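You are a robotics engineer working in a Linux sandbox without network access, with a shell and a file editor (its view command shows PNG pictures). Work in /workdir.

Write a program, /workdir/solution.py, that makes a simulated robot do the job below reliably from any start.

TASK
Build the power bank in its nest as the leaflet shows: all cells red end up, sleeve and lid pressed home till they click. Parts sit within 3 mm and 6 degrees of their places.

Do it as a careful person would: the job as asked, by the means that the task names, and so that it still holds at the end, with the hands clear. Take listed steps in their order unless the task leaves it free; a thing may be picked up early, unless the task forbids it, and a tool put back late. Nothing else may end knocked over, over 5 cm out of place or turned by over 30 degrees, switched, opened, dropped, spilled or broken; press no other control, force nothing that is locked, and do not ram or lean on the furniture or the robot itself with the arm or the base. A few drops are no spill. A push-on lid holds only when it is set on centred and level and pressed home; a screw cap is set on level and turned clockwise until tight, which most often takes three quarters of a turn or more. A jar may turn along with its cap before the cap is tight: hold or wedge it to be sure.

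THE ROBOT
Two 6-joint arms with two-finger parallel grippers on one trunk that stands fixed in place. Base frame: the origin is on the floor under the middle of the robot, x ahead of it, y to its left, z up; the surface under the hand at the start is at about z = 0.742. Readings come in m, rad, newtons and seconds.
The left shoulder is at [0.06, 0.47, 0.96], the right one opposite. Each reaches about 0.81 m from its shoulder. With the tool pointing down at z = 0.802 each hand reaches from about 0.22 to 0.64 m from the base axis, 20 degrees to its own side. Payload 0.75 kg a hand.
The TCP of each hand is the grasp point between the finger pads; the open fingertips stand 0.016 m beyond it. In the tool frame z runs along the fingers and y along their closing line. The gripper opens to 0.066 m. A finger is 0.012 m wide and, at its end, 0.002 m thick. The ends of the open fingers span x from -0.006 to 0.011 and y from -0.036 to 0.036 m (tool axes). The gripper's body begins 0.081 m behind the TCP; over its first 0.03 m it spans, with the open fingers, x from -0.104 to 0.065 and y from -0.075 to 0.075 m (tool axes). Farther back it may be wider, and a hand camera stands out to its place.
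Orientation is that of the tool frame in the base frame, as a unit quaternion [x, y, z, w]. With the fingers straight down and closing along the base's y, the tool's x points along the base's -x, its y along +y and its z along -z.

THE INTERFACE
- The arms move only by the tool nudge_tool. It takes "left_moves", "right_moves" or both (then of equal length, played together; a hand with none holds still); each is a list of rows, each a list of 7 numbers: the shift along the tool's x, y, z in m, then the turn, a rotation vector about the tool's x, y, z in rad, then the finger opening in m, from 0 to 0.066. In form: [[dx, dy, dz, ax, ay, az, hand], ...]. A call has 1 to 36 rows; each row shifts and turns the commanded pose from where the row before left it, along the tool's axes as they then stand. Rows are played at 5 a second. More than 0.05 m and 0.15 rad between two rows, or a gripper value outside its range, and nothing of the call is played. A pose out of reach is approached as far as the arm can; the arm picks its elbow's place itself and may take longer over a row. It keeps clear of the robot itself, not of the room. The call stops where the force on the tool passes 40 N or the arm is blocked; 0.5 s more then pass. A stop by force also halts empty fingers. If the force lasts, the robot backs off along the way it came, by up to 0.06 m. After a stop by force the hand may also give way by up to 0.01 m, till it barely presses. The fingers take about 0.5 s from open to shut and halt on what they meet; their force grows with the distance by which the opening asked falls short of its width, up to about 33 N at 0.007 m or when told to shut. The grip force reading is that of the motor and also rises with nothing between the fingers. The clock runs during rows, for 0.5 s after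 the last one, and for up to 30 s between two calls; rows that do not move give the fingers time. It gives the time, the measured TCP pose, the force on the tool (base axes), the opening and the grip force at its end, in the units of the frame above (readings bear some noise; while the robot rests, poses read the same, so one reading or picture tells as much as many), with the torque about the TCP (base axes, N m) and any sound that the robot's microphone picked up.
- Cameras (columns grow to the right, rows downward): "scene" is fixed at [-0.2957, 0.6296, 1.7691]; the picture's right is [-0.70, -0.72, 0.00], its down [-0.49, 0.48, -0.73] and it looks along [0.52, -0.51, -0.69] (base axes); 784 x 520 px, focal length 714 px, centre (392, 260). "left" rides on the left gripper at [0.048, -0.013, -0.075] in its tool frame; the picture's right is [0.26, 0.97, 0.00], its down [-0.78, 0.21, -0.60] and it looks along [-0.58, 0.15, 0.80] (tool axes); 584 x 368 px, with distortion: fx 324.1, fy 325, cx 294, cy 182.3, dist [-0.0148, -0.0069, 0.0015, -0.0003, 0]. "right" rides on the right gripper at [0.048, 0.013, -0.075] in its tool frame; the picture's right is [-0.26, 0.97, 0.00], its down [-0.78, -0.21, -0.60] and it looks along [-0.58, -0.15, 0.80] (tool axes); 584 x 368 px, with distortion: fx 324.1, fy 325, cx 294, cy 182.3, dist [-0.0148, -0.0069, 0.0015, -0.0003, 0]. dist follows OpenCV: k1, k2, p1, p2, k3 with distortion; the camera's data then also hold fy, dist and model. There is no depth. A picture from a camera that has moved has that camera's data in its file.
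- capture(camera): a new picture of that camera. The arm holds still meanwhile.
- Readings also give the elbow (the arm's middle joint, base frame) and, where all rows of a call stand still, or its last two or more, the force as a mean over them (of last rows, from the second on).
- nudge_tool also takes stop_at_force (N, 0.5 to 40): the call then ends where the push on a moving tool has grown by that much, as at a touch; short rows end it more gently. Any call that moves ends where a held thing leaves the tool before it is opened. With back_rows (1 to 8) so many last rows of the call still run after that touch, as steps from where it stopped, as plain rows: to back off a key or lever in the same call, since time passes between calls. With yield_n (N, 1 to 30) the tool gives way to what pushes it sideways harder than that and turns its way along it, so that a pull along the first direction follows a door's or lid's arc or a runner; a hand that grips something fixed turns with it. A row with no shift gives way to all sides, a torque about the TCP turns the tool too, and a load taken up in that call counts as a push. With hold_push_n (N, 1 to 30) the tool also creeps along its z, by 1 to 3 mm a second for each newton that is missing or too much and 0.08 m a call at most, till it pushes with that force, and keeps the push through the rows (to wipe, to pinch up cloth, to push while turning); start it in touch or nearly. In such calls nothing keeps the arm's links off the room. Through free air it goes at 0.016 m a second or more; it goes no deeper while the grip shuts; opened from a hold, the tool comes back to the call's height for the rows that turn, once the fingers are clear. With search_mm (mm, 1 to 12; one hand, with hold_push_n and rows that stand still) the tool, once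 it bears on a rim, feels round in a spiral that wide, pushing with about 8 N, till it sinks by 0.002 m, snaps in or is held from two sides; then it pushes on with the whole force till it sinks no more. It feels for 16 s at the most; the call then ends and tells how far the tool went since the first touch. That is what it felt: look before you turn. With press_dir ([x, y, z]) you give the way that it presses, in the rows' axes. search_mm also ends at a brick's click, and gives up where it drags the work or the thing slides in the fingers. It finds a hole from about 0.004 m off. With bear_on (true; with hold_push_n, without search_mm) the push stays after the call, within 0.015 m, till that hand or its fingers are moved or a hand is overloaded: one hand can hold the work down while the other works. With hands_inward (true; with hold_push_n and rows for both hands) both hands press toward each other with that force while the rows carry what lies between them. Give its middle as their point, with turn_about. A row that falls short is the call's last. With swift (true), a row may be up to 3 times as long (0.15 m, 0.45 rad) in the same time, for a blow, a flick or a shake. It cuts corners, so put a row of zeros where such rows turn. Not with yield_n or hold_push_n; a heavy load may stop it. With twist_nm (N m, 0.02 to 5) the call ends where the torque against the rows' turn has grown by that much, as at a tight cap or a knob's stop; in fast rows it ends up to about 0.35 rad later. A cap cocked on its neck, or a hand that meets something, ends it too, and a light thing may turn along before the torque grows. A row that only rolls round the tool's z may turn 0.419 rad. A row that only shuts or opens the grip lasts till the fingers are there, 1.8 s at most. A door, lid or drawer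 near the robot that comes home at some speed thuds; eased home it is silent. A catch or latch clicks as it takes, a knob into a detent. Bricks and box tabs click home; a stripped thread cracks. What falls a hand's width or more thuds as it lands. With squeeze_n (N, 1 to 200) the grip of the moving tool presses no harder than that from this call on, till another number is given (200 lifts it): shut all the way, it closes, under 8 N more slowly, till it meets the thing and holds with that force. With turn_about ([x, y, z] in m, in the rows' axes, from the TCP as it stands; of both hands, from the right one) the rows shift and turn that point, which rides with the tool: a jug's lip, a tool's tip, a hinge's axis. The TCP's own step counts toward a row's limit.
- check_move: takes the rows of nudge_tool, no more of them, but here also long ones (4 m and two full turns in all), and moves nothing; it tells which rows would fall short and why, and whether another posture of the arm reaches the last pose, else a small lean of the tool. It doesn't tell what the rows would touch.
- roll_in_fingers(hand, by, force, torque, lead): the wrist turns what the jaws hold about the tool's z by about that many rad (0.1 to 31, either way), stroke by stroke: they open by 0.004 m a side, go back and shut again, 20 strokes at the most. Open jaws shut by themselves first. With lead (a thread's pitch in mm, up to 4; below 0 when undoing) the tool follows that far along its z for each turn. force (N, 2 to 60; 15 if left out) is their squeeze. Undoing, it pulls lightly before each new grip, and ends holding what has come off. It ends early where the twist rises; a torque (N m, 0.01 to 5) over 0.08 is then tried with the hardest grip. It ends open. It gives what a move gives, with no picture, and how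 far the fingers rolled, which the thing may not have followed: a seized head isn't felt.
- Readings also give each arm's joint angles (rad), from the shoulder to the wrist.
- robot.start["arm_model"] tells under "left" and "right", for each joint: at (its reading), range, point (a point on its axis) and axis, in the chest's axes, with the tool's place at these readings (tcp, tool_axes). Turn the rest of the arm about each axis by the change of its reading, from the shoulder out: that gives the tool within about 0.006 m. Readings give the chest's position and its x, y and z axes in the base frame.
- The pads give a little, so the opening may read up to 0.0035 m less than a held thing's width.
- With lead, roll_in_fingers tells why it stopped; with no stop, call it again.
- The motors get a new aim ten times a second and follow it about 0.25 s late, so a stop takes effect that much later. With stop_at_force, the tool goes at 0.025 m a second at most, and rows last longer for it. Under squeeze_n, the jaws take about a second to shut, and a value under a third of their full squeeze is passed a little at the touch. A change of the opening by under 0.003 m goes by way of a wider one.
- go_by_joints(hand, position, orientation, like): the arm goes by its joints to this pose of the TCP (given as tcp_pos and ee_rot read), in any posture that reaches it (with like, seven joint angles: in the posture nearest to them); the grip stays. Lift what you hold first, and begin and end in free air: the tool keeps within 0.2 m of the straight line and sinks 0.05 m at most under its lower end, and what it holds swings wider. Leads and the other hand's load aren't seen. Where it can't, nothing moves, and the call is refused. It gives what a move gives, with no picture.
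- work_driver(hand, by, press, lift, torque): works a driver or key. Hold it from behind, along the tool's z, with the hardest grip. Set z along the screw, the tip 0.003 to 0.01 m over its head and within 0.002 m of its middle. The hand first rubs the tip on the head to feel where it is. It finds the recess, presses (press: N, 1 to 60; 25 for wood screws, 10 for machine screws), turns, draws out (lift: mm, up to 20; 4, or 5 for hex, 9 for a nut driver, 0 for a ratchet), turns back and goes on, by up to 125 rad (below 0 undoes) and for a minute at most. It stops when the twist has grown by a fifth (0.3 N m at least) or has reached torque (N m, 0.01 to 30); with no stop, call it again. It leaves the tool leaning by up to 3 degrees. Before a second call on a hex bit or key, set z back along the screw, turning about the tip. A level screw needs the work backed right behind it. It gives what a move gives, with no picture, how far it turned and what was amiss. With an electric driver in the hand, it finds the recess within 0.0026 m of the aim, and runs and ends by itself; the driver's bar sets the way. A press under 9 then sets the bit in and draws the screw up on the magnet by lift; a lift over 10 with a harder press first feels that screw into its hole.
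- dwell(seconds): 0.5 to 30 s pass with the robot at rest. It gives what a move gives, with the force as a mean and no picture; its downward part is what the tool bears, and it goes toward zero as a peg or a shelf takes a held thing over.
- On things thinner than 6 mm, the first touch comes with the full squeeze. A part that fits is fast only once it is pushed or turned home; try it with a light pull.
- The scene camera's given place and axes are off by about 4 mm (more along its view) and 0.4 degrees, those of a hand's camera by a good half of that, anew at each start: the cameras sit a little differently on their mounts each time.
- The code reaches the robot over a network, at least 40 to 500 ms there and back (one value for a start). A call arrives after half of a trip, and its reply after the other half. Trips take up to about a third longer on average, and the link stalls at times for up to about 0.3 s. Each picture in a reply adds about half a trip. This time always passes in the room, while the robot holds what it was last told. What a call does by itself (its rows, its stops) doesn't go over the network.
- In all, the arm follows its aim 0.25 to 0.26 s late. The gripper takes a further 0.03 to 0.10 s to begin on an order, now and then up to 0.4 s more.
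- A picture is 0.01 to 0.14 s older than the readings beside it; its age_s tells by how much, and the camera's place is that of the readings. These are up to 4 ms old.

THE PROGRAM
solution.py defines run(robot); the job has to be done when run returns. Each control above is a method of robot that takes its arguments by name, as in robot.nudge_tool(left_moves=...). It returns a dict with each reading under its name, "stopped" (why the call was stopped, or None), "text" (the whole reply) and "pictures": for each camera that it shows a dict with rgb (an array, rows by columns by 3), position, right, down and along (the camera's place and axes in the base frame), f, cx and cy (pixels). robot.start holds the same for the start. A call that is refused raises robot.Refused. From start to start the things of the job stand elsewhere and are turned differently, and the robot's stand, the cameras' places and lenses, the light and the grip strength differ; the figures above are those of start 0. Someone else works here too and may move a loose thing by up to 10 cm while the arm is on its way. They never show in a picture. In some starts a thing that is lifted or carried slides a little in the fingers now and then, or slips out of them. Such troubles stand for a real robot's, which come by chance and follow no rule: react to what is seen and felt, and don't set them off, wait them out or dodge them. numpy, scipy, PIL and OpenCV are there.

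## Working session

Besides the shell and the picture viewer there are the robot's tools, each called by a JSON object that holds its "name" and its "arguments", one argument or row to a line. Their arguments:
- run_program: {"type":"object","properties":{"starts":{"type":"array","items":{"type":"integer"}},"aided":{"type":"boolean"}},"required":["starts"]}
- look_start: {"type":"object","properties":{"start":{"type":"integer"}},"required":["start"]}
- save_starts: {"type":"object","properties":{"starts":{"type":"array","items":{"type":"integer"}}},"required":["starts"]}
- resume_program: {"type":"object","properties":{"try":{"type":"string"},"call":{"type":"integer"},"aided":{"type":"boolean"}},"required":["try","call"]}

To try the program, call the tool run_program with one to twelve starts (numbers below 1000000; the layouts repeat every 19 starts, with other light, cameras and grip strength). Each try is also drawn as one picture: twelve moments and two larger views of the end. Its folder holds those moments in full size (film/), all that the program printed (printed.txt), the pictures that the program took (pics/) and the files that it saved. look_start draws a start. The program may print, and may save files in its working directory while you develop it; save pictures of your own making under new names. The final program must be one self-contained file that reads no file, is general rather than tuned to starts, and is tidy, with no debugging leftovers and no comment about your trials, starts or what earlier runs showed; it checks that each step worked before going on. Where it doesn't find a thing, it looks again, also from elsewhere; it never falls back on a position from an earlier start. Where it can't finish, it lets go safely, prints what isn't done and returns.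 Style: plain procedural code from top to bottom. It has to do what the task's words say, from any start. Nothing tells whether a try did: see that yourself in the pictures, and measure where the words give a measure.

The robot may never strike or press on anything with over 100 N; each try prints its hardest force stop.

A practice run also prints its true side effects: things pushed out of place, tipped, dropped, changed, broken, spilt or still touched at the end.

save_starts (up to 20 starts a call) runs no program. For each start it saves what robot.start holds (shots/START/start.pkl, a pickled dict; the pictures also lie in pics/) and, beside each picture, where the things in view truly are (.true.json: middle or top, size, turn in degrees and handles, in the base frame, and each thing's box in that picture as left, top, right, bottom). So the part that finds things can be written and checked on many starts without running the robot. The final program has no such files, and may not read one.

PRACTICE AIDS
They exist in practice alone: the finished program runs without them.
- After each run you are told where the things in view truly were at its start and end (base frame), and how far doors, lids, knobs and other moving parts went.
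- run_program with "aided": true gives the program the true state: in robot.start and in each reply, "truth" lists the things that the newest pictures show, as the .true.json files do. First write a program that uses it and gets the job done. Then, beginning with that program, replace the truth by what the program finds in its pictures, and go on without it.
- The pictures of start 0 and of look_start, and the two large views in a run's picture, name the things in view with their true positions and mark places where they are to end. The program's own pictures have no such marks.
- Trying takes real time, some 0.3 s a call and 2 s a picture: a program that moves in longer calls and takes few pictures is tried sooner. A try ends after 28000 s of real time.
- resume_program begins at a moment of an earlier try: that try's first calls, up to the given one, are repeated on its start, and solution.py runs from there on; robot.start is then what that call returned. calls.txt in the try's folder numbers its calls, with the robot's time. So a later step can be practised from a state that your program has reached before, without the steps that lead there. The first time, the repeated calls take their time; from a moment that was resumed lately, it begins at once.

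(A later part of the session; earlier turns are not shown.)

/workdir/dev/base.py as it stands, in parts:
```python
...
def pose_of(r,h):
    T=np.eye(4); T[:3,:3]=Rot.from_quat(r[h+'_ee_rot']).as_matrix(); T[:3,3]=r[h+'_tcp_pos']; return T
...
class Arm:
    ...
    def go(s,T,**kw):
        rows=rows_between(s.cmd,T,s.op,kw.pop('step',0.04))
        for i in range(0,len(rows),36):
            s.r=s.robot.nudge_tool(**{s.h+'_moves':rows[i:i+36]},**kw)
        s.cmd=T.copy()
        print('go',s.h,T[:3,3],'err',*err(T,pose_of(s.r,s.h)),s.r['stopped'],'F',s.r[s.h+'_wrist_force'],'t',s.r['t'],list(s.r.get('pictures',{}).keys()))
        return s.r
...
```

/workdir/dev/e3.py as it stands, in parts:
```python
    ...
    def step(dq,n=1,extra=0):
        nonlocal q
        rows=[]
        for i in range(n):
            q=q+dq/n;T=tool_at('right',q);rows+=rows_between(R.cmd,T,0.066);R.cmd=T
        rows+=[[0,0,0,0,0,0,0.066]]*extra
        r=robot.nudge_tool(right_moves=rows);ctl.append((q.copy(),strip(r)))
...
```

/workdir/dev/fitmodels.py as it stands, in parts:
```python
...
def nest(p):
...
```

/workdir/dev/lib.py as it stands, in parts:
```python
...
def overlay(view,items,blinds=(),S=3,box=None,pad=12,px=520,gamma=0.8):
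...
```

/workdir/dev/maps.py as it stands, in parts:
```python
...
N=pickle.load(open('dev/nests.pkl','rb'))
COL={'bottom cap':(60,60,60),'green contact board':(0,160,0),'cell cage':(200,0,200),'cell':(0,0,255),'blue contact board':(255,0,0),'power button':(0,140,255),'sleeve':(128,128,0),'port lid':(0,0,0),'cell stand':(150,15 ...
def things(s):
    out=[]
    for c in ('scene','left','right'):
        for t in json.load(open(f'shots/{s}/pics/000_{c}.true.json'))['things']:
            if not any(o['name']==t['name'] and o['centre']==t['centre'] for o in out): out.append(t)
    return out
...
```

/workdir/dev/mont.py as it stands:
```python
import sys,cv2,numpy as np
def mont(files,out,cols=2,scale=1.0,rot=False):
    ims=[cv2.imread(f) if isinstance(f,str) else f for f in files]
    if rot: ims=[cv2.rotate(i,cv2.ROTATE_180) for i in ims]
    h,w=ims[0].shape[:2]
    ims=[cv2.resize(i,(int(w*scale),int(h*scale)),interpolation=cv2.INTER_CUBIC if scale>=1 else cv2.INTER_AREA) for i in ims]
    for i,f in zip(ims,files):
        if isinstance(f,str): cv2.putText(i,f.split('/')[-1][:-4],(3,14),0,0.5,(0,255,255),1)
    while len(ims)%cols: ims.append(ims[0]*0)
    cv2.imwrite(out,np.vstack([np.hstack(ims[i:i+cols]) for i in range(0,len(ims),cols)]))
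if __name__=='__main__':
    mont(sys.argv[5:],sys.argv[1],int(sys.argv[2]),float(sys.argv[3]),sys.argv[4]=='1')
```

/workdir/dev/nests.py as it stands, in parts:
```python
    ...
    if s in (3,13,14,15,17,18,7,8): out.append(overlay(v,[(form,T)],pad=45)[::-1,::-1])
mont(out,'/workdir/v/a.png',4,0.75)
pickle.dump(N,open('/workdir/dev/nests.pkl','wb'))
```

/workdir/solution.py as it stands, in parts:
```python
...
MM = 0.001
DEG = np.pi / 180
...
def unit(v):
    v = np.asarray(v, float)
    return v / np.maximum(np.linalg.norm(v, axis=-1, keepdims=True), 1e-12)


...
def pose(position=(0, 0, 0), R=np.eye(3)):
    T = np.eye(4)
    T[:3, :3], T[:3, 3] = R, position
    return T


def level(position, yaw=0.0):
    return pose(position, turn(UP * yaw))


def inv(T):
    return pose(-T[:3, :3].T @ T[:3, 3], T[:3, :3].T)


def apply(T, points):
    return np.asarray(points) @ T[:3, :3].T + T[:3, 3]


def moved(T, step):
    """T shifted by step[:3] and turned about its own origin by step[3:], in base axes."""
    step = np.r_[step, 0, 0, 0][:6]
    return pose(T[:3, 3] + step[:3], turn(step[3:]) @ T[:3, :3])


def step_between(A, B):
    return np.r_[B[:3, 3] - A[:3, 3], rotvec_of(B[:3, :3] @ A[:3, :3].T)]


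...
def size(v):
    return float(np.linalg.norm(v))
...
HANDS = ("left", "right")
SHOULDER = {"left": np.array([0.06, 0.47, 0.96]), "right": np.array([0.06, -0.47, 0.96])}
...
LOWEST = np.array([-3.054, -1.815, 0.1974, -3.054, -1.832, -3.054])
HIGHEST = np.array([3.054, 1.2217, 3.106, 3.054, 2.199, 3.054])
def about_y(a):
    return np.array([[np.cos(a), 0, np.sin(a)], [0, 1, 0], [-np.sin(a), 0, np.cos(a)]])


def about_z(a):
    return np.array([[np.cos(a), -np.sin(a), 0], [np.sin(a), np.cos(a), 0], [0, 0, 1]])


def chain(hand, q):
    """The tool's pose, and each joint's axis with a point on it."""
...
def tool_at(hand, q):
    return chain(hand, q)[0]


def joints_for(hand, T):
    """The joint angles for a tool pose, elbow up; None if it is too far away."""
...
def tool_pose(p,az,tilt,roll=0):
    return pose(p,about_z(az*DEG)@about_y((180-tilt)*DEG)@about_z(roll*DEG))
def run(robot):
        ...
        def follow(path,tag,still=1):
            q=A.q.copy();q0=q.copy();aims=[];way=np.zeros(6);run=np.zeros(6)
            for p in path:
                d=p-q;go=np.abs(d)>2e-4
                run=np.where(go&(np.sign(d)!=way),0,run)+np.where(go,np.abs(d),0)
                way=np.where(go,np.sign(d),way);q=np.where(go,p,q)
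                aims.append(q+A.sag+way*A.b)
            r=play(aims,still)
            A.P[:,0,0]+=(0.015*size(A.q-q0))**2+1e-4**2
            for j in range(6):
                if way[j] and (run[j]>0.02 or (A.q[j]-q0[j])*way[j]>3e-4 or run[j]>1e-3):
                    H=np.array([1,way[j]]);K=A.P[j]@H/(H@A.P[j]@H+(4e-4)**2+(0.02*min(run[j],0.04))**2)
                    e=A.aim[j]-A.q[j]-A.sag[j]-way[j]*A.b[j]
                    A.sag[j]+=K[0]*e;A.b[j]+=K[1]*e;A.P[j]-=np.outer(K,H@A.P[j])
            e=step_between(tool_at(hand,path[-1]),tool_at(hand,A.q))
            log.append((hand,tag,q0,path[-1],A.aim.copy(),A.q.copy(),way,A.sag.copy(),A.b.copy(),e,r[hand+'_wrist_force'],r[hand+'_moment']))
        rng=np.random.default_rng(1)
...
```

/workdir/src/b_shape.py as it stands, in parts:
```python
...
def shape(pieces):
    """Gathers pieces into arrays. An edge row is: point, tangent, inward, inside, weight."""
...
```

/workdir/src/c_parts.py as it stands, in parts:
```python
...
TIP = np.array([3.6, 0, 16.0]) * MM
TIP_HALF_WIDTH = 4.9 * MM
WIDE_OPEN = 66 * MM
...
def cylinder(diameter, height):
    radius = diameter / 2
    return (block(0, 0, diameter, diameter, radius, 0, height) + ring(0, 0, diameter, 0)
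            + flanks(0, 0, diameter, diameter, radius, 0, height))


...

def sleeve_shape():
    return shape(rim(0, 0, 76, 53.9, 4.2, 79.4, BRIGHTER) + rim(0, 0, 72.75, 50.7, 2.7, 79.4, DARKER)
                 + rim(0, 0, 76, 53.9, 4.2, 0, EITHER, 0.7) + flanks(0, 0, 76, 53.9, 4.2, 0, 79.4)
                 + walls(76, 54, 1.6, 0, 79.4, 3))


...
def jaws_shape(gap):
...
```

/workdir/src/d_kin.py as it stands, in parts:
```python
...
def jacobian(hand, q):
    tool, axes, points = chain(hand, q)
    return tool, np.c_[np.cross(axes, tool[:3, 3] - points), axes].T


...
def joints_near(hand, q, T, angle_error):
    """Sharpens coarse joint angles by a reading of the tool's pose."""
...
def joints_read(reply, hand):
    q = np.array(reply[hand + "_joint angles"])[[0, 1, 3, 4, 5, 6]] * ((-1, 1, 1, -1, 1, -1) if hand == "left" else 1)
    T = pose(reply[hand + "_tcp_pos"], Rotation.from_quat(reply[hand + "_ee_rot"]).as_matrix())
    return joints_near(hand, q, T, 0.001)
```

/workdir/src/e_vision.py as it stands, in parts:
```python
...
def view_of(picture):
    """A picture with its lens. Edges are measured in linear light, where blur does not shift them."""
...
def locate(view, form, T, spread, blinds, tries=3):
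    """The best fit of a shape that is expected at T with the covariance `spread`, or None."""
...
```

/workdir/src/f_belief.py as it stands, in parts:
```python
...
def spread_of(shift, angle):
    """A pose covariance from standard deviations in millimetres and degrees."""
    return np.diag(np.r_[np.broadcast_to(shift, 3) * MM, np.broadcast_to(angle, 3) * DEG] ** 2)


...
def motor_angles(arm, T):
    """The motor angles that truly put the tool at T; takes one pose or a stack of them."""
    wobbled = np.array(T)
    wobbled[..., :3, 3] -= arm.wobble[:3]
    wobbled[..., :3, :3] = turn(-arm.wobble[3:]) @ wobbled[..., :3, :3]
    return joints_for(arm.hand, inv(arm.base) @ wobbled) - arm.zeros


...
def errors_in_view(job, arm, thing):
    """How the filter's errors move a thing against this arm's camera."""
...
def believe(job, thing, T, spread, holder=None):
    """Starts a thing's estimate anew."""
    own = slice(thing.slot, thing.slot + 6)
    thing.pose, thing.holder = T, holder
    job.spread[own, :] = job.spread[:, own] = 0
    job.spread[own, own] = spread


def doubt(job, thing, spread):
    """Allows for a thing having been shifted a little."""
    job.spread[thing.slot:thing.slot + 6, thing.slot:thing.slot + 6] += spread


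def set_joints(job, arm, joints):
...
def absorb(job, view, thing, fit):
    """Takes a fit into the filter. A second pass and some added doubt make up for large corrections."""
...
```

```bash
cd /workdir; cat > src/g_motion.py <<'E'
# ----------------------------------------------------------------------------
# Motion. The command (`aim`) is kept as motor angles. Friction and weight make
# each joint trail it by an amount that depends on the way the joint last moved.
# ----------------------------------------------------------------------------

class Trouble(Exception):
    """A step did not work out and has to be looked at and tried again."""


def lag_of(arm, joints, way):
    reach = size((chain(arm.hand, joints)[2][3] - SHOULDER[arm.hand])[:2])
    forward = np.array([2.5, -5, 1, 3, 3, 3])
    backward = np.array([-2.5, -75 * reach, -12, -3, -3, -3])
    return np.where(way > 0, forward, backward) * 1e-3


def take_reading(job, reply):
    for arm in job.arms.values():
        set_joints(job, arm, joints_read(reply, arm.hand))
        arm.gap = reply[arm.hand + "_opening"]
    job.reply = reply


def send(job, arm, rows, **options):
    """Plays rows; after a stop the command is no longer known exactly."""
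    rows = [[float(x) for x in row] + [float(arm.opening)] for row in rows]
    for first in range(0, len(rows), 36):
        take_reading(job, job.robot.nudge_tool(**{arm.hand + "_moves": rows[first:first + 36]}, **options))
        if job.reply["stopped"]:
            arm.aim, arm.aim_known = arm.joints + lag_of(arm, arm.joints, arm.way), False
            raise Trouble(f"the {arm.hand} arm was stopped: {job.reply['stopped']}")


def play(job, arm, aims, stride=35 * MM, rest=0, **options):
    """Moves the command through the given motor angles, at most `stride` a row."""
    rows = []
    for aim in aims:
        for n in itertools.count(1):
            poses = [tool_at(arm.hand, q) for q in np.linspace(arm.aim, aim, n + 1)]
            steps = [step_between(np.eye(4), inv(A) @ B) for A, B in itertools.pairwise(poses)]
            if all(size(step[:3]) < stride and size(step[3:]) < 0.145 for step in steps):
                break
        rows, arm.aim = rows + steps, aim
    send(job, arm, rows + [np.zeros(6)] * rest, **options)


def regain_aim(job, arm):
    """Makes the command known again, by naming the pose in which the arm stands."""
    aim = arm.joints + lag_of(arm, arm.joints, arm.way)
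    T = tool_at(arm.hand, aim)
    take_reading(job, job.robot.go_by_joints(hand=arm.hand, position=T[:3, 3].tolist(),
                                             orientation=Rotation.from_matrix(T[:3, :3]).as_quat().tolist()))
    arm.aim, arm.aim_known = aim, True


def follow(job, arm, path, **options):
    """Takes the joints through the waypoints, with the command leading by the lag."""
    aims = []
    for before, joints in itertools.pairwise([arm.joints, *path]):
        arm.way = np.where(np.abs(joints - before) > 0.002, np.sign(joints - before), arm.way)
        aims.append(joints + lag_of(arm, joints, arm.way))
    play(job, arm, aims, **options)


def mend_by_joints(job, arm, goal):
    """A short move of the tool to `goal` that corrects each joint from where it is read."""
    change = motor_angles(arm, goal) - arm.joints
    if np.isnan(change).any():
        raise Trouble("the place is out of reach")
    way = np.where(np.abs(change) > 0.002, np.sign(change), arm.way)
    slack = lag_of(arm, arm.joints, way) - lag_of(arm, arm.joints, arm.way)
    arm.way = way
    play(job, arm, [arm.aim + change + slack], stride=12 * MM)


def shift_aim(job, arm, shift, stride=12 * MM, **options):
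    """Shifts the command without turning it, which is the steadiest way for the arm to move."""
    aim = joints_for(arm.hand, moved(tool_at(arm.hand, arm.aim), shift))
    if np.isnan(aim).any():
        raise Trouble("the place is out of reach")
    n = int(size(shift) / stride) + 1
    row = np.r_[shift @ tool_at(arm.hand, arm.aim)[:3, :3] / n, 0, 0, 0]
    arm.aim = aim
    send(job, arm, [row] * n, **options)


def set_opening(job, arm, opening, **options):
    arm.opening = float(np.clip(opening, 0, WIDE_OPEN))
    send(job, arm, [np.zeros(6)], **options)
E
cat > src/h_look.py <<'E'
# ----------------------------------------------------------------------------
# Looking: every picture keeps the things in it, and the arm's errors, up to date.
# ----------------------------------------------------------------------------

def known(job):
    return [thing for thing in job.things if thing.pose is not None]


def middle_of(thing):
    return apply(pose_of(thing), thing.form["middle"])


def blinds_for(job, view, thing=None):
    """What may hide a thing in this view: the fingers and all other things."""
    jaws = (jaws_shape(round(view.arm.gap / MM)), tool_pose(view.arm), MM)
    return [jaws] + [(other.form, pose_of(other), 0.3 * MM) for other in known(job) if other is not thing]


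def take_view(job, arm):
    reply = job.robot.capture(camera=arm.hand)
    view = view_of(reply["pictures"][arm.hand])
    set_joints(job, arm, joints_near(arm.hand, arm.joints, view.stated @ inv(arm.stated_mount), 1e-4))
    view.arm, view.pose, view.fits = arm, tool_pose(arm) @ arm.mount, {}
    return view


def track(job, view, thing, blinds):
    """Fits a thing where it is expected; a good fit goes into the filter."""
    rows = errors_in_view(job, view.arm, thing)
    spread = 2 * rows @ job.spread @ rows.T + spread_of(0.3, 0.2)
    fit = locate(view, thing.form, pose_of(thing), spread, blinds)
    if fit and fit.support > 0.6:
        absorb(job, view, thing, fit)
    return fit


def look(job, arm, things):
    view = take_view(job, arm)
    for thing in things:
        if thing.pose is not None:
            view.fits[thing.name] = track(job, view, thing, blinds_for(job, view, thing))
    return view
E
python - <<'E'
import re
s=open('/workdir/src/c_parts.py').read()
s=s.replace('''def sleeve_shape():''','''def button_shape():
    return shape(cylinder(12, 11.5))


def sleeve_shape():''')
open('/workdir/src/c_parts.py','w').write(s)
E
cat > dev/h1.py <<'E'
import pickle,time
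np.set_printoptions(precision=2,suppress=True,linewidth=200)
SC=np.repeat([MM,DEG],3)
NAMES={'bottom cap':'cap','green contact board':'green','cell cage':'cage','cell':'cell','blue contact board':'blue','red control board':'red','power button':'button','sleeve':'sleeve','port lid':'lid','cell stand':'stand','leaflet':'leaflet'}
LOG=[];VIEWS=[]
def setup(robot,nest,truth):
    job=Record(robot=robot,arms={},things=[]);st=robot.start
    for i,h in enumerate(HANDS):
        q=joints_read(st,h);M=inv(tool_at(h,q))@view_of(st['pictures'][h]).stated
        job.arms[h]=Record(hand=h,slot=24*i,joints=q,zeros=np.zeros(6),mount=M,stated_mount=M,base=np.eye(4),wobble=np.zeros(6),aim=q,way=np.ones(6),aim_known=False,opening=WIDE_OPEN,gap=WIDE_OPEN)
    items=[('nest',level(nest,-90*DEG),spread_of((8,8,1),(.3,.3,3)))]
    for t in truth:
        if t['name'] in NAMES:
            n=NAMES[t['name']];items.append((n,level([*t['centre'][:2],t['foot_top_z'][0]],t['yaw']*DEG),spread_of((2,2,1),(.3,.3,2 if n not in('cell','button') else 0.01))))
    job.spread=block_diag(ARM_SPREAD,ARM_SPREAD,np.zeros((6*len(items),)*2));job.by={}
    for n,T,S in items:
        k=len([t for t in job.things if t.kind==n]);name=n+str(k) if n=='cell' else n
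        th=Record(name=name,kind=n,form=globals()[n+'_shape'](),pose=None,holder=None,slot=48+6*len(job.things));job.things.append(th);believe(job,th,T,S);job.by[name]=th
    for h,arm in job.arms.items():
        regain_aim(job,arm);v=take_view(job,arm)
        f=track(job,v,Record(name='jaws',form=jaws_shape(66),pose=np.eye(4),holder=arm,slot=None),[]);print(h,'jaws',round(f.support,2))
    return job
def see(job,arm,things,tag=''):
    before={t.name:pose_of(t) for t in things};v=look(job,arm,things)
    VIEWS.append(Record(tag=tag,hand=arm.hand,rgb=v.rgb,stated=v.stated,pose=v.pose,focal=v.focal,centre=v.centre,dist=v.dist,faint=v.faint,joints=arm.joints,gap=arm.gap,tool=tool_pose(arm),poses={t.name:pose_of(t) for t in known(job)},fits={n:f and (f.support,f.shown) for n,f in v.fits.items()}))
    print(f'  look{len(VIEWS)-1} {tag}:',' '.join(f'{n} {f.support:.2f}/{f.shown:.1f}' if f else f'{n} -' for n,f in v.fits.items()))
    return v
def grip_pose(u,z,tilt,az):
    R=about_z(az)@about_y(np.pi-tilt)
    return pose(np.array([u,0,z+TIP_HALF_WIDTH*abs(np.sin(tilt))])-R@TIP,R)
def raised(T,dz): return moved(T,[0,0,dz])
def go(job,arm,T,high=0.88):
    if not arm.aim_known: regain_aim(job,arm)
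    A=tool_pose(arm);h=max(high,A[2,3],T[2,3])
    path=[motor_angles(arm,P) for P in (raised(A,h-A[2,3]),raised(T,h-T[2,3]),T)]
    assert not np.isnan(path).any()
    follow(job,arm,path,rest=1)
def descend(job,arm,goal,point,heights,tag,gate=None):
    """goal(): tool pose; point in the tool frame"""
    def err(): return apply(goal(),point)-apply(tool_pose(arm),point)
    lagz=0
    for h in heights:
        for k in range(8):
            e=err();dz=min(e[2]+h,0)
            if k and (h!=gate or size(e[:2])<0.3*MM): break
            s=np.r_[0.8*e[:2],dz]
            T,J=jacobian(arm.hand,arm.joints);tan=J[:3,0];need=e@tan/size(tan)
            if abs(need)>0.35*MM and np.sign(need)!=arm.way[0]:
                arm.way[0]=np.sign(need);s+=unit(tan)*arm.way[0]*0.004*size((chain(arm.hand,arm.joints)[2][3]-SHOULDER[arm.hand])[:2])
            z0=tool_pose(arm)[2,3];shift_aim(job,arm,s);got=tool_pose(arm)[2,3]-z0
            e=err();lagz=max(0,lagz+got-dz)
            LOG.append((tag,arm.hand,h,s,arm.aim.copy(),arm.joints.copy(),e,lagz,job.reply[arm.hand+'_wrist_force']))
            print(f'   {tag} h {h/MM:.1f} e',e/MM,'lag %.1f'%(lagz/MM),'rot',step_between(tool_pose(arm),goal())[3:]/DEG,'click' if 'click' in job.reply['text'] else '')
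            if lagz>6*MM: return False
    return True
def best_grip(job,arm,th,goal,z,tilts,u=0,azs=(0,np.pi)):
    best=None
    for t in tilts:
        for az in azs:
            G=grip_pose(u,z,t*DEG,az);q=motor_angles(arm,np.array([th.pose@G,goal@G,raised(goal@G,0.1),raised(th.pose@G,0.1)]))
            if np.isnan(q).any() or (q>HIGHEST-.1).any() or (q<LOWEST+.1).any() or q[:,2].min()<0.55: continue
            c=abs(t)
            if best is None or c<best[0]: best=(c,G,t,az)
    return best
def pick(job,arm,th,G,width,others=()):
    arm.opening=min(width+12*MM,WIDE_OPEN)
    go(job,arm,raised(th.pose@G,60*MM));doubt(job,th,spread_of((3,3,0),(0,0,3)));see(job,arm,[th,*others],'pick60')
    mend_by_joints(job,arm,raised(th.pose@G,35*MM));mend_by_joints(job,arm,raised(th.pose@G,22*MM));see(job,arm,[th,*others],'pick22')
    descend(job,arm,lambda:th.pose@G,TIP,np.array([14,8,3,0])*MM,'pick')
    see(job,arm,[th],'pick0')
    set_opening(job,arm,0,squeeze_n=20);print('  gap',arm.gap,job.reply[arm.hand+'_finger_force'])
    believe(job,th,inv(tool_pose(arm))@th.pose,spread_of(1,1.5),arm);P=th.pose
    shift_aim(job,arm,np.array([0,0,50*MM]));arm.way[1:3]=-1
    see(job,arm,[th],'held');print('  slid',step_between(P,th.pose)/SC,'in tool',step_between(inv(G),th.pose)/SC,'gap',arm.gap)
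def place(job,arm,th,goal_of,entry,lift,width,others):
    goal=lambda:goal_of()@inv(th.pose)
    go(job,arm,raised(goal(),entry+45*MM),high=goal()[2,3]+entry+60*MM);see(job,arm,[th,*others],'place45')
    mend_by_joints(job,arm,raised(goal(),entry+30*MM));mend_by_joints(job,arm,raised(goal(),entry+18*MM));see(job,arm,[th,*others],'place18')
    descend(job,arm,goal,th.pose[:3,3],entry+np.array([14,11,8,5])*MM,'place');see(job,arm,[th,*others],'gate')
    g=entry+2.5*MM;hs=[g];
    while hs[-1]>lift+1e-4: hs.append(max(lift,hs[-1]-(2.5*MM if len(hs)<4 else 6*MM)))
    ok=descend(job,arm,goal,th.pose[:3,3],hs,'place',gate=g);see(job,arm,[th,*others],'down')
    print('  at release',step_between(goal_of(),pose_of(th))/SC)
    set_opening(job,arm,arm.gap+6*MM)
    believe(job,th,goal_of(),spread_of(1.5,(2,2,1.5 if th.kind not in('cell','button') else 0.01)))
    shift_aim(job,arm,np.array([0,0,45*MM]));arm.way[1:3]=-1;arm.opening=WIDE_OPEN;shift_aim(job,arm,np.array([0,0,15*MM]))
    see(job,arm,[*others,th],'placed');print('  placed',step_between(goal_of(),th.pose)/SC)
def save(job):
    r=job.robot;job.robot=None;job.reply=None
    pickle.dump((job,LOG,VIEWS),open('log.pkl','wb'));job.robot=r
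def park(job,arm):
    s=1 if arm.hand=='left' else -1
    go(job,arm,pose([0.25,0.40*s,1.0],about_z(-20*DEG*s)@about_y(np.pi)))
E
python - <<'E'
import sys
sys.path.insert(0,'/workdir/dev')
import os;os.chdir('/workdir')
from maps import *
print('TRUTH0=',[{k:t[k] for k in('name','centre','yaw','foot_top_z')} for t in things(0)],file=open('dev/truth0.py','w'))
print(N[0][:3,3])
E
cat > dev/e7.py <<'E'
def run(robot):
    job=setup(robot,(0.40,0,0.748),TRUTH0);B=job.by;R=job.arms['right'];L=job.arms['left'];nest=B['nest']
    try:
        park(job,L)
        for P,az,t in (((0.36,-0.06,0.87),50,0),((0.39,-0.07,0.85),90,10)):
            go(job,R,pose(P,about_z(az*DEG)@about_y((180-t)*DEG)));see(job,R,[nest,B['cap'],B['green']],'cal')
        cap,green=B['cap'],B['green']
        for th,goal_of,z,entry,lift,width,others in ((cap,lambda:nest.pose@level([0,0,0],FLIP),2.5*MM,4.1*MM,0,54*MM,[nest]),(green,lambda:cap.pose@level([0,0,8.05*MM],FLIP),-1.5*MM,5.65*MM,7*MM,45.6*MM,[nest,cap])):
            opts=[]
            for FLIP in (0,np.pi):
                b=best_grip(job,R,th,goal_of(),z,range(-40,41,5))
                if b: opts.append((b[0],FLIP,b))
            _,FLIP,b=min(opts,key=lambda o:o[0]);print(th.name,'tilt',b[2:],FLIP)
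            pick(job,R,th,b[1],width,[nest]);place(job,R,th,goal_of,entry,lift,width,others)
    finally: save(job)
E
cat src/*.py dev/h1.py dev/truth0.py dev/e7.py > solution.py
```

```text
[ 0.39418853 -0.00801076  0.75198845]
```

{"name": "run_program", "arguments": {
  "starts": [0]
}}

```text
start 0: the program ran to its end; ended at 117 s after 81 calls; force stops 0; side effects: none; picture: runs/010_start0/film.png
truly, at the start (base frame, m): bottom cap middle [0.288, -0.068, 0.749], turned 90.0 degrees; green contact board middle [0.411, -0.188, 0.756], turned -93.0 degrees; cell cage middle [0.322, 0.296, 0.782], turned 54.0 degrees; cell middle [0.483, 0.282, 0.772], turned -49.0 degrees; cell middle [0.415, 0.305, 0.779], turned -50.0 degrees; cell middle [0.415, 0.265, 0.779], turned -10.0 degrees; cell middle [0.415, 0.225, 0.779], turned 30.0 degrees; cell middle [0.299, 0.186, 0.774], turned -163.0 degrees; cell middle [0.315, 0.067, 0.774], turned 27.0 degrees; blue contact board middle [0.405, -0.287, 0.759], turned -93.0 degrees; red control board middle [0.4, -0.387, 0.76], turned -93.0 degrees; power button middle [0.339, 0.019, 0.748], turned 69.0 degrees; sleeve middle [0.298, -0.441, 0.781], turned -167.0 degrees; port lid middle [0.239, 0.064, 0.749], turned -74.0 degrees; leaflet middle [0.57, -0.005, 0.873], turned -91.0 degrees; cell stand middle [0.415, 0.245, 0.753], turned -90.0 degrees
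truly, at the end (base frame, m): bottom cap middle [0.4, 0.0, 0.755], turned -90.0 degrees; green contact board middle [0.4, 0.0, 0.757], turned -90.0 degrees; cell cage middle [0.322, 0.296, 0.782], turned 54.0 degrees; cell middle [0.415, 0.305, 0.779], turned -50.0 degrees; cell middle [0.415, 0.265, 0.779], turned -10.0 degrees; cell middle [0.415, 0.225, 0.779], turned 30.0 degrees; cell middle [0.299, 0.186, 0.774], turned -163.0 degrees; cell middle [0.315, 0.067, 0.774], turned 27.0 degrees; blue contact board middle [0.405, -0.287, 0.759], turned -93.0 degrees; red control board middle [0.4, -0.387, 0.76], turned -93.0 degrees; power button middle [0.339, 0.019, 0.748], turned 69.0 degrees; sleeve middle [0.298, -0.441, 0.781], turned -167.0 degrees; port lid middle [0.239, 0.064, 0.749], turned -74.0 degrees; leaflet middle [0.57, -0.005, 0.873], turned -91.0 degrees; cell stand middle [0.415, 0.245, 0.753], turned -90.0 degrees; board rest middle [0.405, -0.287, 0.748], turned -93.0 degrees
6 -1.52 -9.05] lag 2.4 rot [ 0.6  -0.18  0.64] 
   place h 6.6 e [-1.01 -2.2  -7.13] lag 3.0 rot [ 0.38 -0.03  0.75] 
   place h 6.6 e [ 1.62  0.13 -1.66] lag 0.0 rot [ 0.72 -0.31  0.28] 
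   place h 6.6 e [ 1.61  0.23 -1.66] lag 0.0 rot [ 0.7  -0.28  0.28] 
   place h 6.6 e [ 1.74  0.45 -1.76] lag 0.1 rot [ 0.73 -0.34  0.26] 
   place h 6.6 e [ 1.44  0.59 -3.17] lag 1.5 rot [ 0.82 -0.37  0.14] 
   place h 6.6 e [ 1.19 -0.06 -2.99] lag 1.3 rot [ 0.91 -0.48 -0.13] 
   place h 6.6 e [ 1.11 -0.11 -3.01] lag 1.4 rot [ 1.01 -0.57 -0.12] 
   place h 4.1 e [ 1.06 -0.05 -3.03] lag 1.4 rot [ 1.15 -0.7  -0.11] 
   place h 1.6 e [ 1.06 -0.15 -3.03] lag 2.8 rot [ 1.15 -0.69 -0.11] 
   place h 0.0 e [ 0.89 -0.27 -1.85] lag 4.7 rot [ 1.32 -0.76 -0.2 ] 
  look9 down: cap 0.51/0.9 nest 0.82/0.4
  at release [-0.57  0.09  1.75 -1.31  0.72  0.17]
  look10 placed: nest 0.89/0.6 cap 0.55/0.7
  placed [ 0.09  0.02  0.02 -0.01  0.03 -0.02]
green tilt (0, 0) 0
  look11 pick60: green 0.96/0.8 nest -
  look12 pick22: green 0.90/1.0 nest -
   pick h 14.0 e [ -0.92  -0.31 -14.21] lag 0.2 rot [ 0.03  0.42 -0.04] 
   pick h 8.0 e [-0.47 -0.07 -7.89] lag 0.1 rot [ 0.03  0.4  -0.06] 
   pick h 3.0 e [-0.14  0.27 -2.26] lag 0.0 rot [-0.    0.43 -0.07] 
   pick h 0.0 e [0.77 0.05 0.14] lag 0.0 rot [ 0.03  0.4  -0.07] 
  look13 pick0: green 0.86/1.0
  gap 0.0447 18.7
  look14 held: green 0.85/0.9
  slid [ 0.08 -1.3  -0.2  -0.23  0.03 -0.02] in tool [ 0.51 -0.07 -1.    0.18  0.15  0.1 ] gap 0.0447
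  look15 place45: green 0.80/0.9 nest 0.99/0.1 cap 0.67/0.1
  look16 place18: green 0.82/0.9 nest 0.89/0.3 cap 0.60/0.1
   place h 19.7 e [ -0.5    0.38 -19.95] lag 0.3 rot [-0.25  0.43  0.4 ] 
   place h 16.6 e [  1.14   0.72 -15.67] lag 0.0 rot [0.02 0.27 0.37] 
   place h 13.7 e [  1.62   1.16 -10.79] lag 0.0 rot [0.29 0.03 0.37] 
   place h 10.7 e [  0.32  -0.2  -11.09] lag 0.4 rot [0.29 0.07 0.26] 
  look17 gate: green 0.83/0.9 nest 0.84/0.4 cap 0.67/0.1
   place h 8.2 e [ 0.23 -2.99 -9.45] lag 1.3 rot [2.82 0.26 0.66] 
   place h 8.2 e [ 0.1  -3.05 -9.23] lag 2.4 rot [2.59 0.44 0.66] 
   place h 8.2 e [ 0.25 -2.87 -9.4 ] lag 3.6 rot [2.19 0.67 0.72] 
   place h 8.2 e [ 0.44 -2.64 -9.38] lag 4.8 rot [1.9  0.76 0.78] 
   place h 8.2 e [ 0.92 -1.85 -9.75] lag 6.4 rot [1.57 0.92 0.78] 
  look18 down: green 0.83/0.9 nest 0.87/0.4 cap 0.49/0.2
  at release [-0.78  1.38  9.76 -1.53 -0.96 -0.85]
  look19 placed: nest 0.92/0.5 cap 0.54/0.5 green 0.83/0.6
  placed [-0.32  2.82  2.27 -2.41 -0.39 -0.42]
```

```bash
cd /workdir; head -60 runs/010_start0/printed.txt; cat > dev/show.py <<'E'
import sys
sys.path.insert(0,'/workdir/dev')
from lib import *
def load(run):
    f=glob.glob(f'/workdir/runs/{run}*/log.pkl')[0];return pickle.load(open(f,'rb'))
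def show(run,idx,cols=3,px=580,names=None,crop=False):
    job,LOG,V=load(run)[:3];forms={t.name:t.form for t in job.things};ims=[]
    for i in idx:
        v=V[i];it=[(forms[n],v.poses[n]) for n in (names or v.fits) if n in v.poses]
        im=overlay(v,it,[(jaws_shape(round(v.gap/MM)),v.tool,0)],box=None if crop else 'all',px=px)
        cv2.putText(im,f'{i} {v.tag}',(3,14),0,.5,(0,255,255));ims.append(im)
    mont(ims,'/workdir/v/a.png',cols)
if __name__=='__main__':
    show(sys.argv[1],eval(sys.argv[2]),int(sys.argv[3]),int(sys.argv[4]),sys.argv[5].split(',') if len(sys.argv)>5 and sys.argv[5] else None,len(sys.argv)>6)
E
python dev/show.py 010 "[3,5,6,8,9,10,17,18,19]" 3 640
```

```text
left jaws 0.97
right jaws 0.95
  look0 cal: nest 0.97/0.9 cap 0.87/0.1 green 0.99/0.5
  look1 cal: nest 0.91/1.0 cap 0.73/0.4 green -
cap tilt (0, 0) 0
  look2 pick60: cap 0.77/0.8 nest 0.95/0.6
  look3 pick22: cap 0.72/0.8 nest 0.87/0.4
   pick h 14.0 e [  0.38  -0.42 -14.69] lag 0.7 rot [-0.23  0.09  0.39] 
   pick h 8.0 e [ 0.43 -0.14 -7.66] lag 0.4 rot [-0.18  0.09  0.35] 
   pick h 3.0 e [ 0.79  0.48 -2.66] lag 0.0 rot [-0.01  0.    0.22] 
   pick h 0.0 e [0.83 1.01 0.53] lag 0.0 rot [ 0.13 -0.07  0.19] 
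  look4 pick0: cap 0.67/0.9
  gap 0.053 19.2
  look5 held: cap 0.59/0.9
  slid [0. 0. 0. 0. 0. 0.] in tool [-0.18 -1.21 -0.88  0.2   0.07 -0.13] gap 0.053
  look6 place45: cap 0.59/0.9 nest 1.00/0.1
  look7 place18: cap 0.49/0.9 nest 0.90/0.2
   place h 18.1 e [  0.64   1.1  -17.09] lag 0.0 rot [ 0.72 -0.29  0.78] 
   place h 15.1 e [  0.88   0.71 -13.2 ] lag 0.0 rot [ 0.79 -0.34  0.64] 
   place h 12.1 e [  0.38   0.11 -12.09] lag 0.0 rot [ 0.76 -0.32  0.64] 
   place h 9.1 e [ 0.32 -0.17 -9.4 ] lag 0.3 rot [ 0.81 -0.37  0.64] 
  look8 gate: cap 0.52/0.9 nest 0.86/0.3
   place h 6.6 e [-0.76 -1.52 -9.05] lag 2.4 rot [ 0.6  -0.18  0.64] 
   place h 6.6 e [-1.01 -2.2  -7.13] lag 3.0 rot [ 0.38 -0.03  0.75] 
   place h 6.6 e [ 1.62  0.13 -1.66] lag 0.0 rot [ 0.72 -0.31  0.28] 
   place h 6.6 e [ 1.61  0.23 -1.66] lag 0.0 rot [ 0.7  -0.28  0.28] 
   place h 6.6 e [ 1.74  0.45 -1.76] lag 0.1 rot [ 0.73 -0.34  0.26] 
   place h 6.6 e [ 1.44  0.59 -3.17] lag 1.5 rot [ 0.82 -0.37  0.14] 
   place h 6.6 e [ 1.19 -0.06 -2.99] lag 1.3 rot [ 0.91 -0.48 -0.13] 
   place h 6.6 e [ 1.11 -0.11 -3.01] lag 1.4 rot [ 1.01 -0.57 -0.12] 
   place h 4.1 e [ 1.06 -0.05 -3.03] lag 1.4 rot [ 1.15 -0.7  -0.11] 
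   place h 1.6 e [ 1.06 -0.15 -3.03] lag 2.8 rot [ 1.15 -0.69 -0.11] 
   place h 0.0 e [ 0.89 -0.27 -1.85] lag 4.7 rot [ 1.32 -0.76 -0.2 ] 
  look9 down: cap 0.51/0.9 nest 0.82/0.4
  at release [-0.57  0.09  1.75 -1.31  0.72  0.17]
  look10 placed: nest 0.89/0.6 cap 0.55/0.7
  placed [ 0.09  0.02  0.02 -0.01  0.03 -0.02]
green tilt (0, 0) 0
  look11 pick60: green 0.96/0.8 nest -
  look12 pick22: green 0.90/1.0 nest -
   pick h 14.0 e [ -0.92  -0.31 -14.21] lag 0.2 rot [ 0.03  0.42 -0.04] 
   pick h 8.0 e [-0.47 -0.07 -7.89] lag 0.1 rot [ 0.03  0.4  -0.06] 
   pick h 3.0 e [-0.14  0.27 -2.26] lag 0.0 rot [-0.    0.43 -0.07] 
   pick h 0.0 e [0.77 0.05 0.14] lag 0.0 rot [ 0.03  0.4  -0.07] 
  look13 pick0: green 0.86/1.0
  gap 0.0447 18.7
  look14 held: green 0.85/0.9
  slid [ 0.08 -1.3  -0.2  -0.23  0.03 -0.02] in tool [ 0.51 -0.07 -1.    0.18  0.15  0.1 ] gap 0.0447
  look15 place45: green 0.80/0.9 nest 0.99/0.1 cap 0.67/0.1
  look16 place18: green 0.82/0.9 nest 0.89/0.3 cap 0.60/0.1
   place h 19.7 e [ -0.5    0.38 -19.95] lag 0.3 rot [-0.25  0.43  0.4 ] 
   place h 16.6 e [  1.14   0.72 -15.67] lag 0.0 rot [0.02 0.27 0.37] 
   place h 13.7 e [  1.62   1.16 -10.79] lag 0.0 rot [0.29 0.03 0.37] 
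   place h 10.7 e [  0.32  -0.2  -11.09] lag 0.4 rot [0.29 0.07 0.26] 
  look17 gate: green 0.83/0.9 nest 0.84/0.4 cap 0.67/0.1
   place h 8.2 e [ 0.23 -2.99 -9.45] lag 1.3 rot [2.82 0.26 0.66] 
   place h 8.2 e [ 0.1  -3.05 -9.23] lag 2.4 rot [2.59 0.44 0.66] 
   place h 8.2 e [ 0.25 -2.87 -9.4 ] lag 3.6 rot [2.19 0.67 0.72] 
   place h 8.2 e [ 0.44 -2.64 -9.38] lag 4.8 rot [1.9  0.76 0.78] 
   place h 8.2 e [ 0.92 -1.85 -9.75] lag 6.4 rot [1.57 0.92 0.78] 
```

View /workdir/v/a.png

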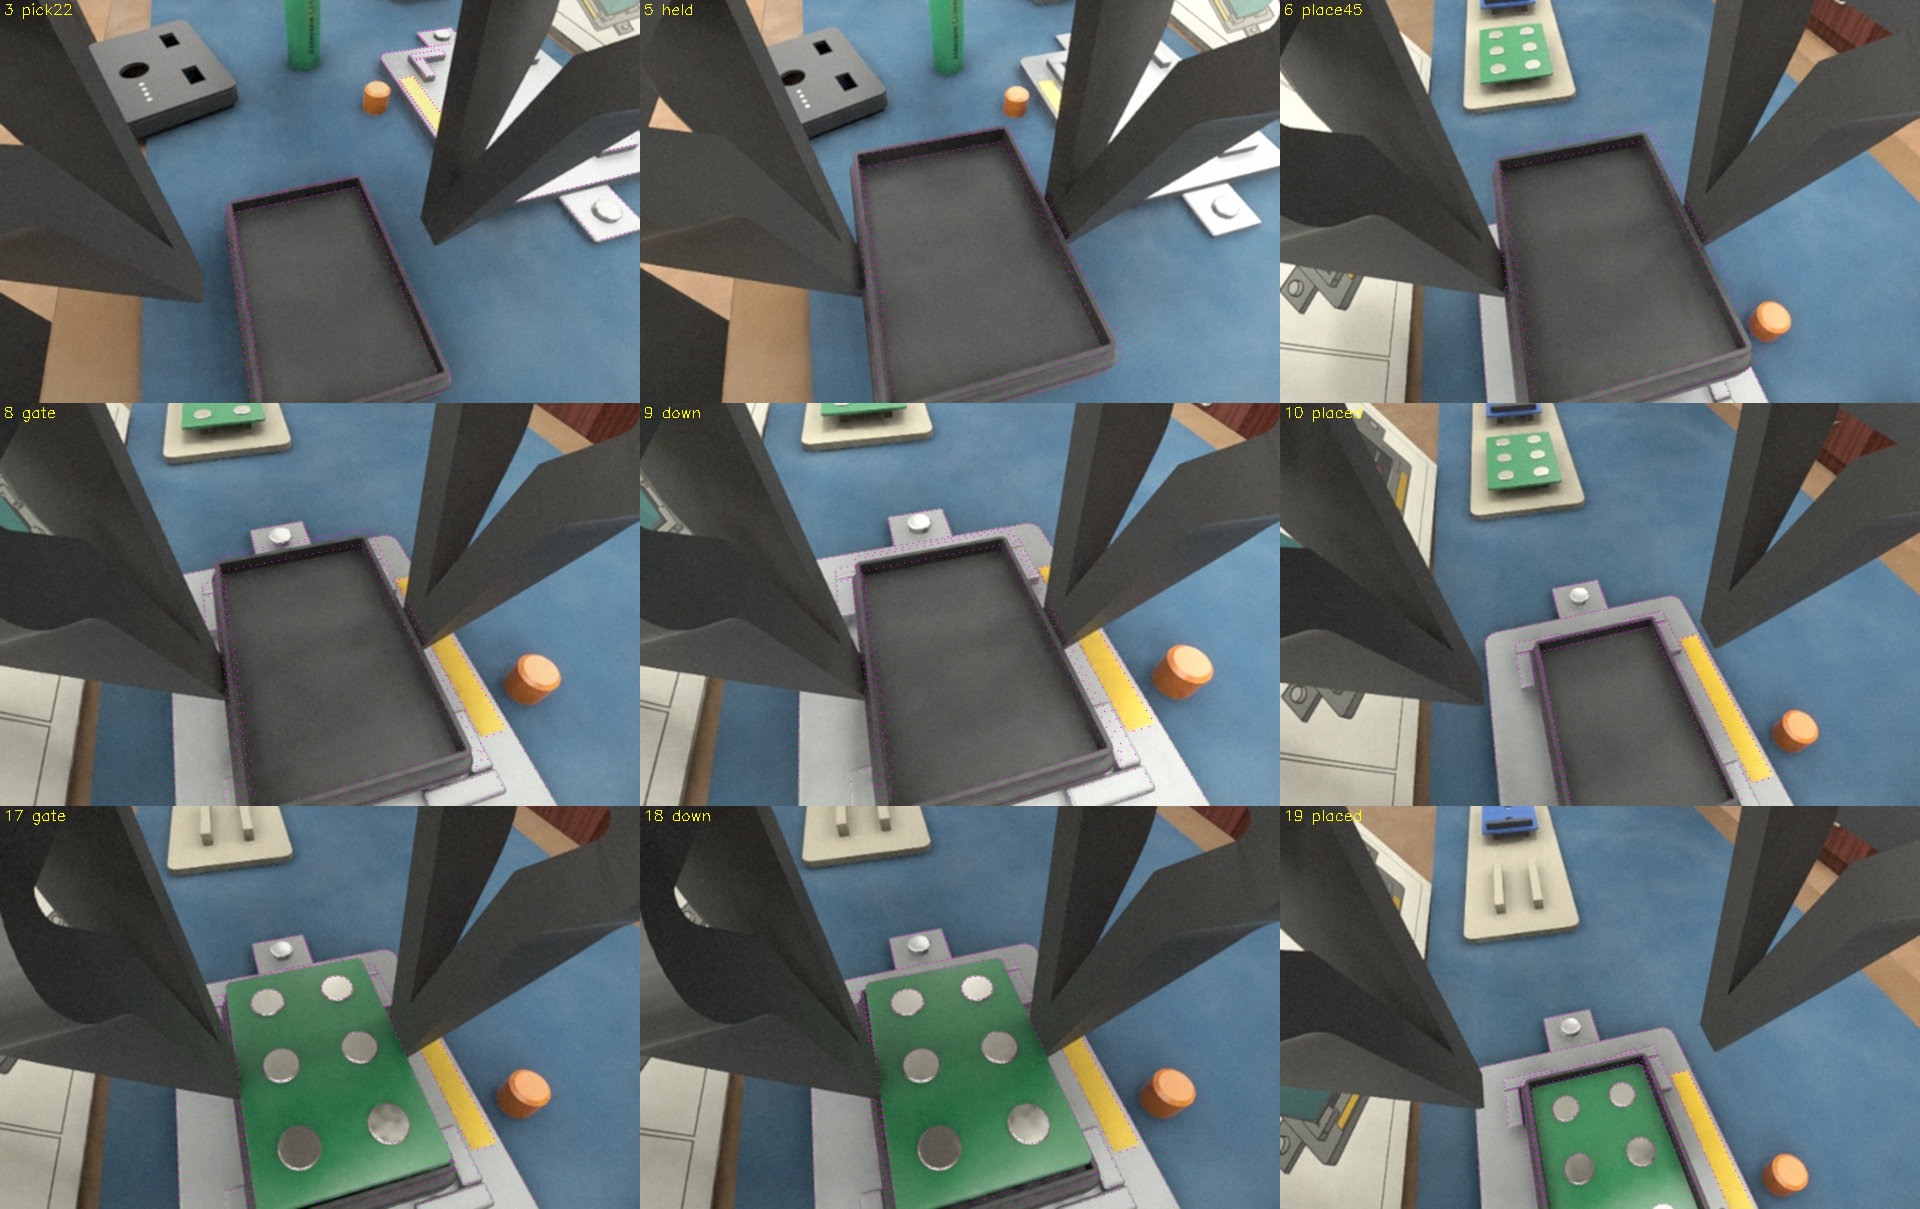

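```bash
cd /workdir; cat > dev/jl.py <<'E'
import sys
sys.path.insert(0,'/workdir/dev')
from show import *
job,LOG,V=load(sys.argv[1])[:3];p=None
np.set_printoptions(precision=1,suppress=True,linewidth=200)
f=lambda v,s=1e3:' '.join('%5.1f'%(x*s) for x in v)
for i,(tag,hand,h,s,aim,q,e,lag,F) in enumerate(LOG):
    if i in eval(sys.argv[2]): print(i,tag,'%4.1f'%(h*1e3),'s',f(s),'| dq',f(q-p) if p is not None else '','| lag',f(aim-q),'| e',f(e),'| F',f(F,1))
    p=q
E
python dev/jl.py 010 "range(4,40)"; cat runs/010_start0/calls.txt | sed -n 20,50p | tr '\n' ';'
```

```text
4 place 18.1 s  -2.7   1.9  -2.9 | dq -123.5 346.4 -790.0  -2.6 460.3 3021.5 | lag   3.1 -10.3  -4.5  -2.2  -8.4   1.3 | e   0.6   1.1 -17.1 | F  -5.8 -10.1   3.9
5 place 15.1 s   0.5   0.9  -2.0 | dq   0.7   8.7  -3.9  -0.0  -3.3  -1.6 | lag   2.6 -10.6 -10.4  -2.1  -3.6   3.0 | e   0.9   0.7 -13.2 | F -12.9 -18.0   1.2
6 place 12.1 s   0.7   0.6  -1.1 | dq  -0.1   5.2  -6.7  -0.0   0.8  -0.1 | lag   2.2  -9.5 -12.7  -2.1  -1.9   2.7 | e   0.4   0.1 -12.1 | F -12.8 -17.4   3.0
7 place  9.1 s   0.3   0.1  -3.0 | dq   0.1   7.3  -5.3   0.2  -0.7   0.0 | lag   1.8 -10.9  -8.8  -2.3  -5.6   2.3 | e   0.3  -0.2  -9.4 | F -12.2 -16.2   2.8
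8 place  6.6 s  -0.3  -0.0  -2.7 | dq   0.1   1.6  -2.0  -0.7  -5.7   0.2 | lag   2.1  -9.5  -3.4  -1.7  -6.4   2.5 | e  -0.8  -1.5  -9.1 | F  -0.1  -1.0   2.7
9 place  6.6 s  -0.6  -1.2  -2.5 | dq   0.3   1.3   4.0   0.1 -10.0   2.3 | lag   1.5 -14.2   8.0  -1.7  -8.4  -0.2 | e  -1.0  -2.2  -7.1 | F   2.8   3.6   2.2
10 place  6.6 s   1.1  -3.1  -0.5 | dq   1.1  -0.4  19.8   0.3 -11.8  -6.8 | lag  -4.3 -23.0   8.3  -1.7  -7.6   1.9 | e   1.6   0.1  -1.7 | F  11.5  16.7   2.8
11 place  6.6 s   1.3   0.1   0.0 | dq  -0.1  -1.1   2.2  -0.0  -1.7  -0.1 | lag  -5.9 -17.5  -2.7  -1.6  -1.4   0.2 | e   1.6   0.2  -1.7 | F   0.5   2.1   2.2
12 place  6.6 s   1.3   0.2   0.0 | dq  -0.2  -0.2   0.1   0.5   1.2  -0.8 | lag  -7.3 -12.4 -12.5  -2.1   2.2  -0.6 | e   1.7   0.4  -1.8 | F -11.3 -12.8   0.6
13 place  6.6 s   1.4   0.4   0.0 | dq  -0.3  -0.2  -4.4  -0.5   6.2  -2.2 | lag  -8.6  -6.2 -20.0  -1.5   2.0   0.0 | e   1.4   0.6  -3.2 | F -13.9 -18.5   2.4
14 place  6.6 s   1.2   0.5   0.0 | dq   0.0   6.8 -13.1   0.7   8.6  -5.0 | lag  -9.7  -7.2 -18.6  -2.1  -0.8   3.9 | e   1.2  -0.1  -3.0 | F -15.9 -19.6   3.9
15 place  6.6 s   1.0  -0.0   0.0 | dq  -0.1   3.2  -6.5   0.2   5.6  -0.1 | lag -11.0  -7.5 -17.9  -2.3  -3.5   2.6 | e   1.1  -0.1  -3.0 | F -14.6 -18.1   2.5
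16 place  4.1 s   0.9  -0.1   0.0 | dq  -0.3   3.9  -7.9   0.4   7.3  -0.2 | lag -12.1  -8.8 -15.2  -2.6  -8.2   1.5 | e   1.1  -0.0  -3.0 | F -17.0 -20.3   4.1
17 place  1.6 s   0.8  -0.0  -1.4 | dq   0.1   0.3  -0.7   0.0   0.2   0.1 | lag -13.4  -4.3 -19.4  -2.5  -8.5   0.2 | e   1.1  -0.1  -3.0 | F -14.3 -17.6   5.7
18 place  0.0 s   0.8  -0.1  -3.0 | dq   0.2   7.0  -9.9  -0.8   6.1  -1.1 | lag -14.8  -4.1 -13.4  -1.6 -17.8  -0.0 | e   0.9  -0.3  -1.8 | F -19.0 -23.9   9.2
19 pick 14.0 s  -3.0   0.7  -8.9 | dq -269.9 -489.6 906.3  -0.0 -448.1 -209.1 | lag   2.0  -1.6  -1.2  -0.4  -1.9  -1.0 | e  -0.9  -0.3 -14.2 | F   2.8   1.0   3.7
20 pick  8.0 s  -0.7  -0.3  -6.2 | dq   0.1  12.4   3.6   0.0 -15.8  -0.0 | lag   2.5  -2.5   0.2  -0.4  -2.6  -0.4 | e  -0.5  -0.1  -7.9 | F   2.6   0.9   4.2
21 pick  3.0 s  -0.4  -0.1  -4.9 | dq  -0.2  10.8   3.9  -0.1 -15.3  -0.2 | lag   3.2  -3.4  -1.3  -0.3   0.4   0.1 | e  -0.1   0.3  -2.3 | F   2.4   1.1   4.5
22 pick  0.0 s  -0.1   0.2  -2.3 | dq   1.7   4.3   2.2  -0.2  -5.7   1.8 | lag   2.0  -2.7  -3.4  -0.1   0.9  -1.2 | e   0.8   0.0   0.1 | F   2.2   1.6   4.5
23 place 19.7 s  -1.7   0.6  -4.2 | dq 266.8 387.9 -844.4  -1.1 457.0 214.7 | lag   5.0  -3.3 -11.1  -1.6   6.5   1.7 | e  -0.5   0.4 -19.9 | F   3.3   2.8   3.3
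24 place 16.6 s  -0.4   0.3  -3.3 | dq   2.1   6.1   2.7  -0.6  -3.2   1.9 | lag   3.8  -4.5 -12.1  -1.1   3.1   0.7 | e   1.1   0.7 -15.7 | F  -3.9  -5.8   4.2
25 place 13.7 s   2.8  -0.8  -2.0 | dq  -0.1  11.0  -5.0   0.7   0.2  -0.2 | lag  -0.9  -7.3 -16.3  -1.5   4.0  -3.9 | e   1.6   1.2 -10.8 | F -13.3 -16.4   1.7
26 place 10.7 s   1.3   0.9  -0.1 | dq  -0.2   8.9 -18.8  -0.5   9.6  -2.2 | lag  -1.5  -8.1 -13.1  -1.0   1.9  -2.7 | e   0.3  -0.2 -11.1 | F -12.6 -18.3   2.7
27 place  8.2 s  -0.2  -2.2  -4.3 | dq   0.0   1.7   6.2  -0.4 -10.7   0.1 | lag  -3.6 -13.3   2.5  -0.4  -5.6  -4.9 | e   0.2  -3.0  -9.4 | F   4.7   6.5   4.7
28 place  8.2 s   0.2  -2.4  -1.3 | dq  -0.0  -4.5   9.8  -0.3 -10.4  -0.0 | lag  -6.3 -16.0  11.6   0.0  -6.9  -7.6 | e   0.1  -3.0  -9.2 | F  10.0  15.3   6.4
29 place  8.2 s   0.1  -2.4  -1.1 | dq  -0.2  -9.9  19.4   0.7 -17.5   0.7 | lag  -8.7 -13.8  11.4  -0.5  -0.9 -11.0 | e   0.3  -2.9  -9.4 | F  12.0  17.8   4.6
30 place  8.2 s   0.2  -2.3  -1.2 | dq  -0.5  -6.6  13.4   1.6 -11.9   0.2 | lag -10.8 -13.5  14.9  -2.0   0.3 -14.0 | e   0.4  -2.6  -9.4 | F  11.7  18.7   5.2
31 place  8.2 s   0.4  -2.1  -1.2 | dq  -0.6 -11.4  21.7   1.2 -16.6  -0.8 | lag -12.9  -7.1   7.6  -3.0   7.6 -16.0 | e   0.9  -1.8  -9.8 | F  11.8  19.7   5.6
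20 32.0 s nudge_tool;21 34.0 s nudge_tool;22 34.5 s capture;23 41.1 s nudge_tool;24 41.7 s capture;25 43.3 s nudge_tool;26 44.8 s nudge_tool;27 45.4 s capture;28 47.0 s nudge_tool;29 48.2 s nudge_tool;30 49.5 s nudge_tool;31 50.6 s nudge_tool;32 51.2 s capture;33 52.6 s nudge_tool;34 53.9 s nudge_tool;35 55.1 s nudge_tool;36 56.4 s nudge_tool;37 57.5 s nudge_tool;38 58.7 s nudge_tool;39 59.9 s nudge_tool;40 61.2 s nudge_tool;41 62.4 s nudge_tool;42 63.7 s nudge_tool;43 64.9 s nudge_tool;44 65.5 s capture;45 67.2 s nudge_tool;46 69.2 s nudge_tool;47 70.6 s nudge_tool;48 71.2 s capture;49 75.1 s nudge_tool;50 75.6 s capture;
```

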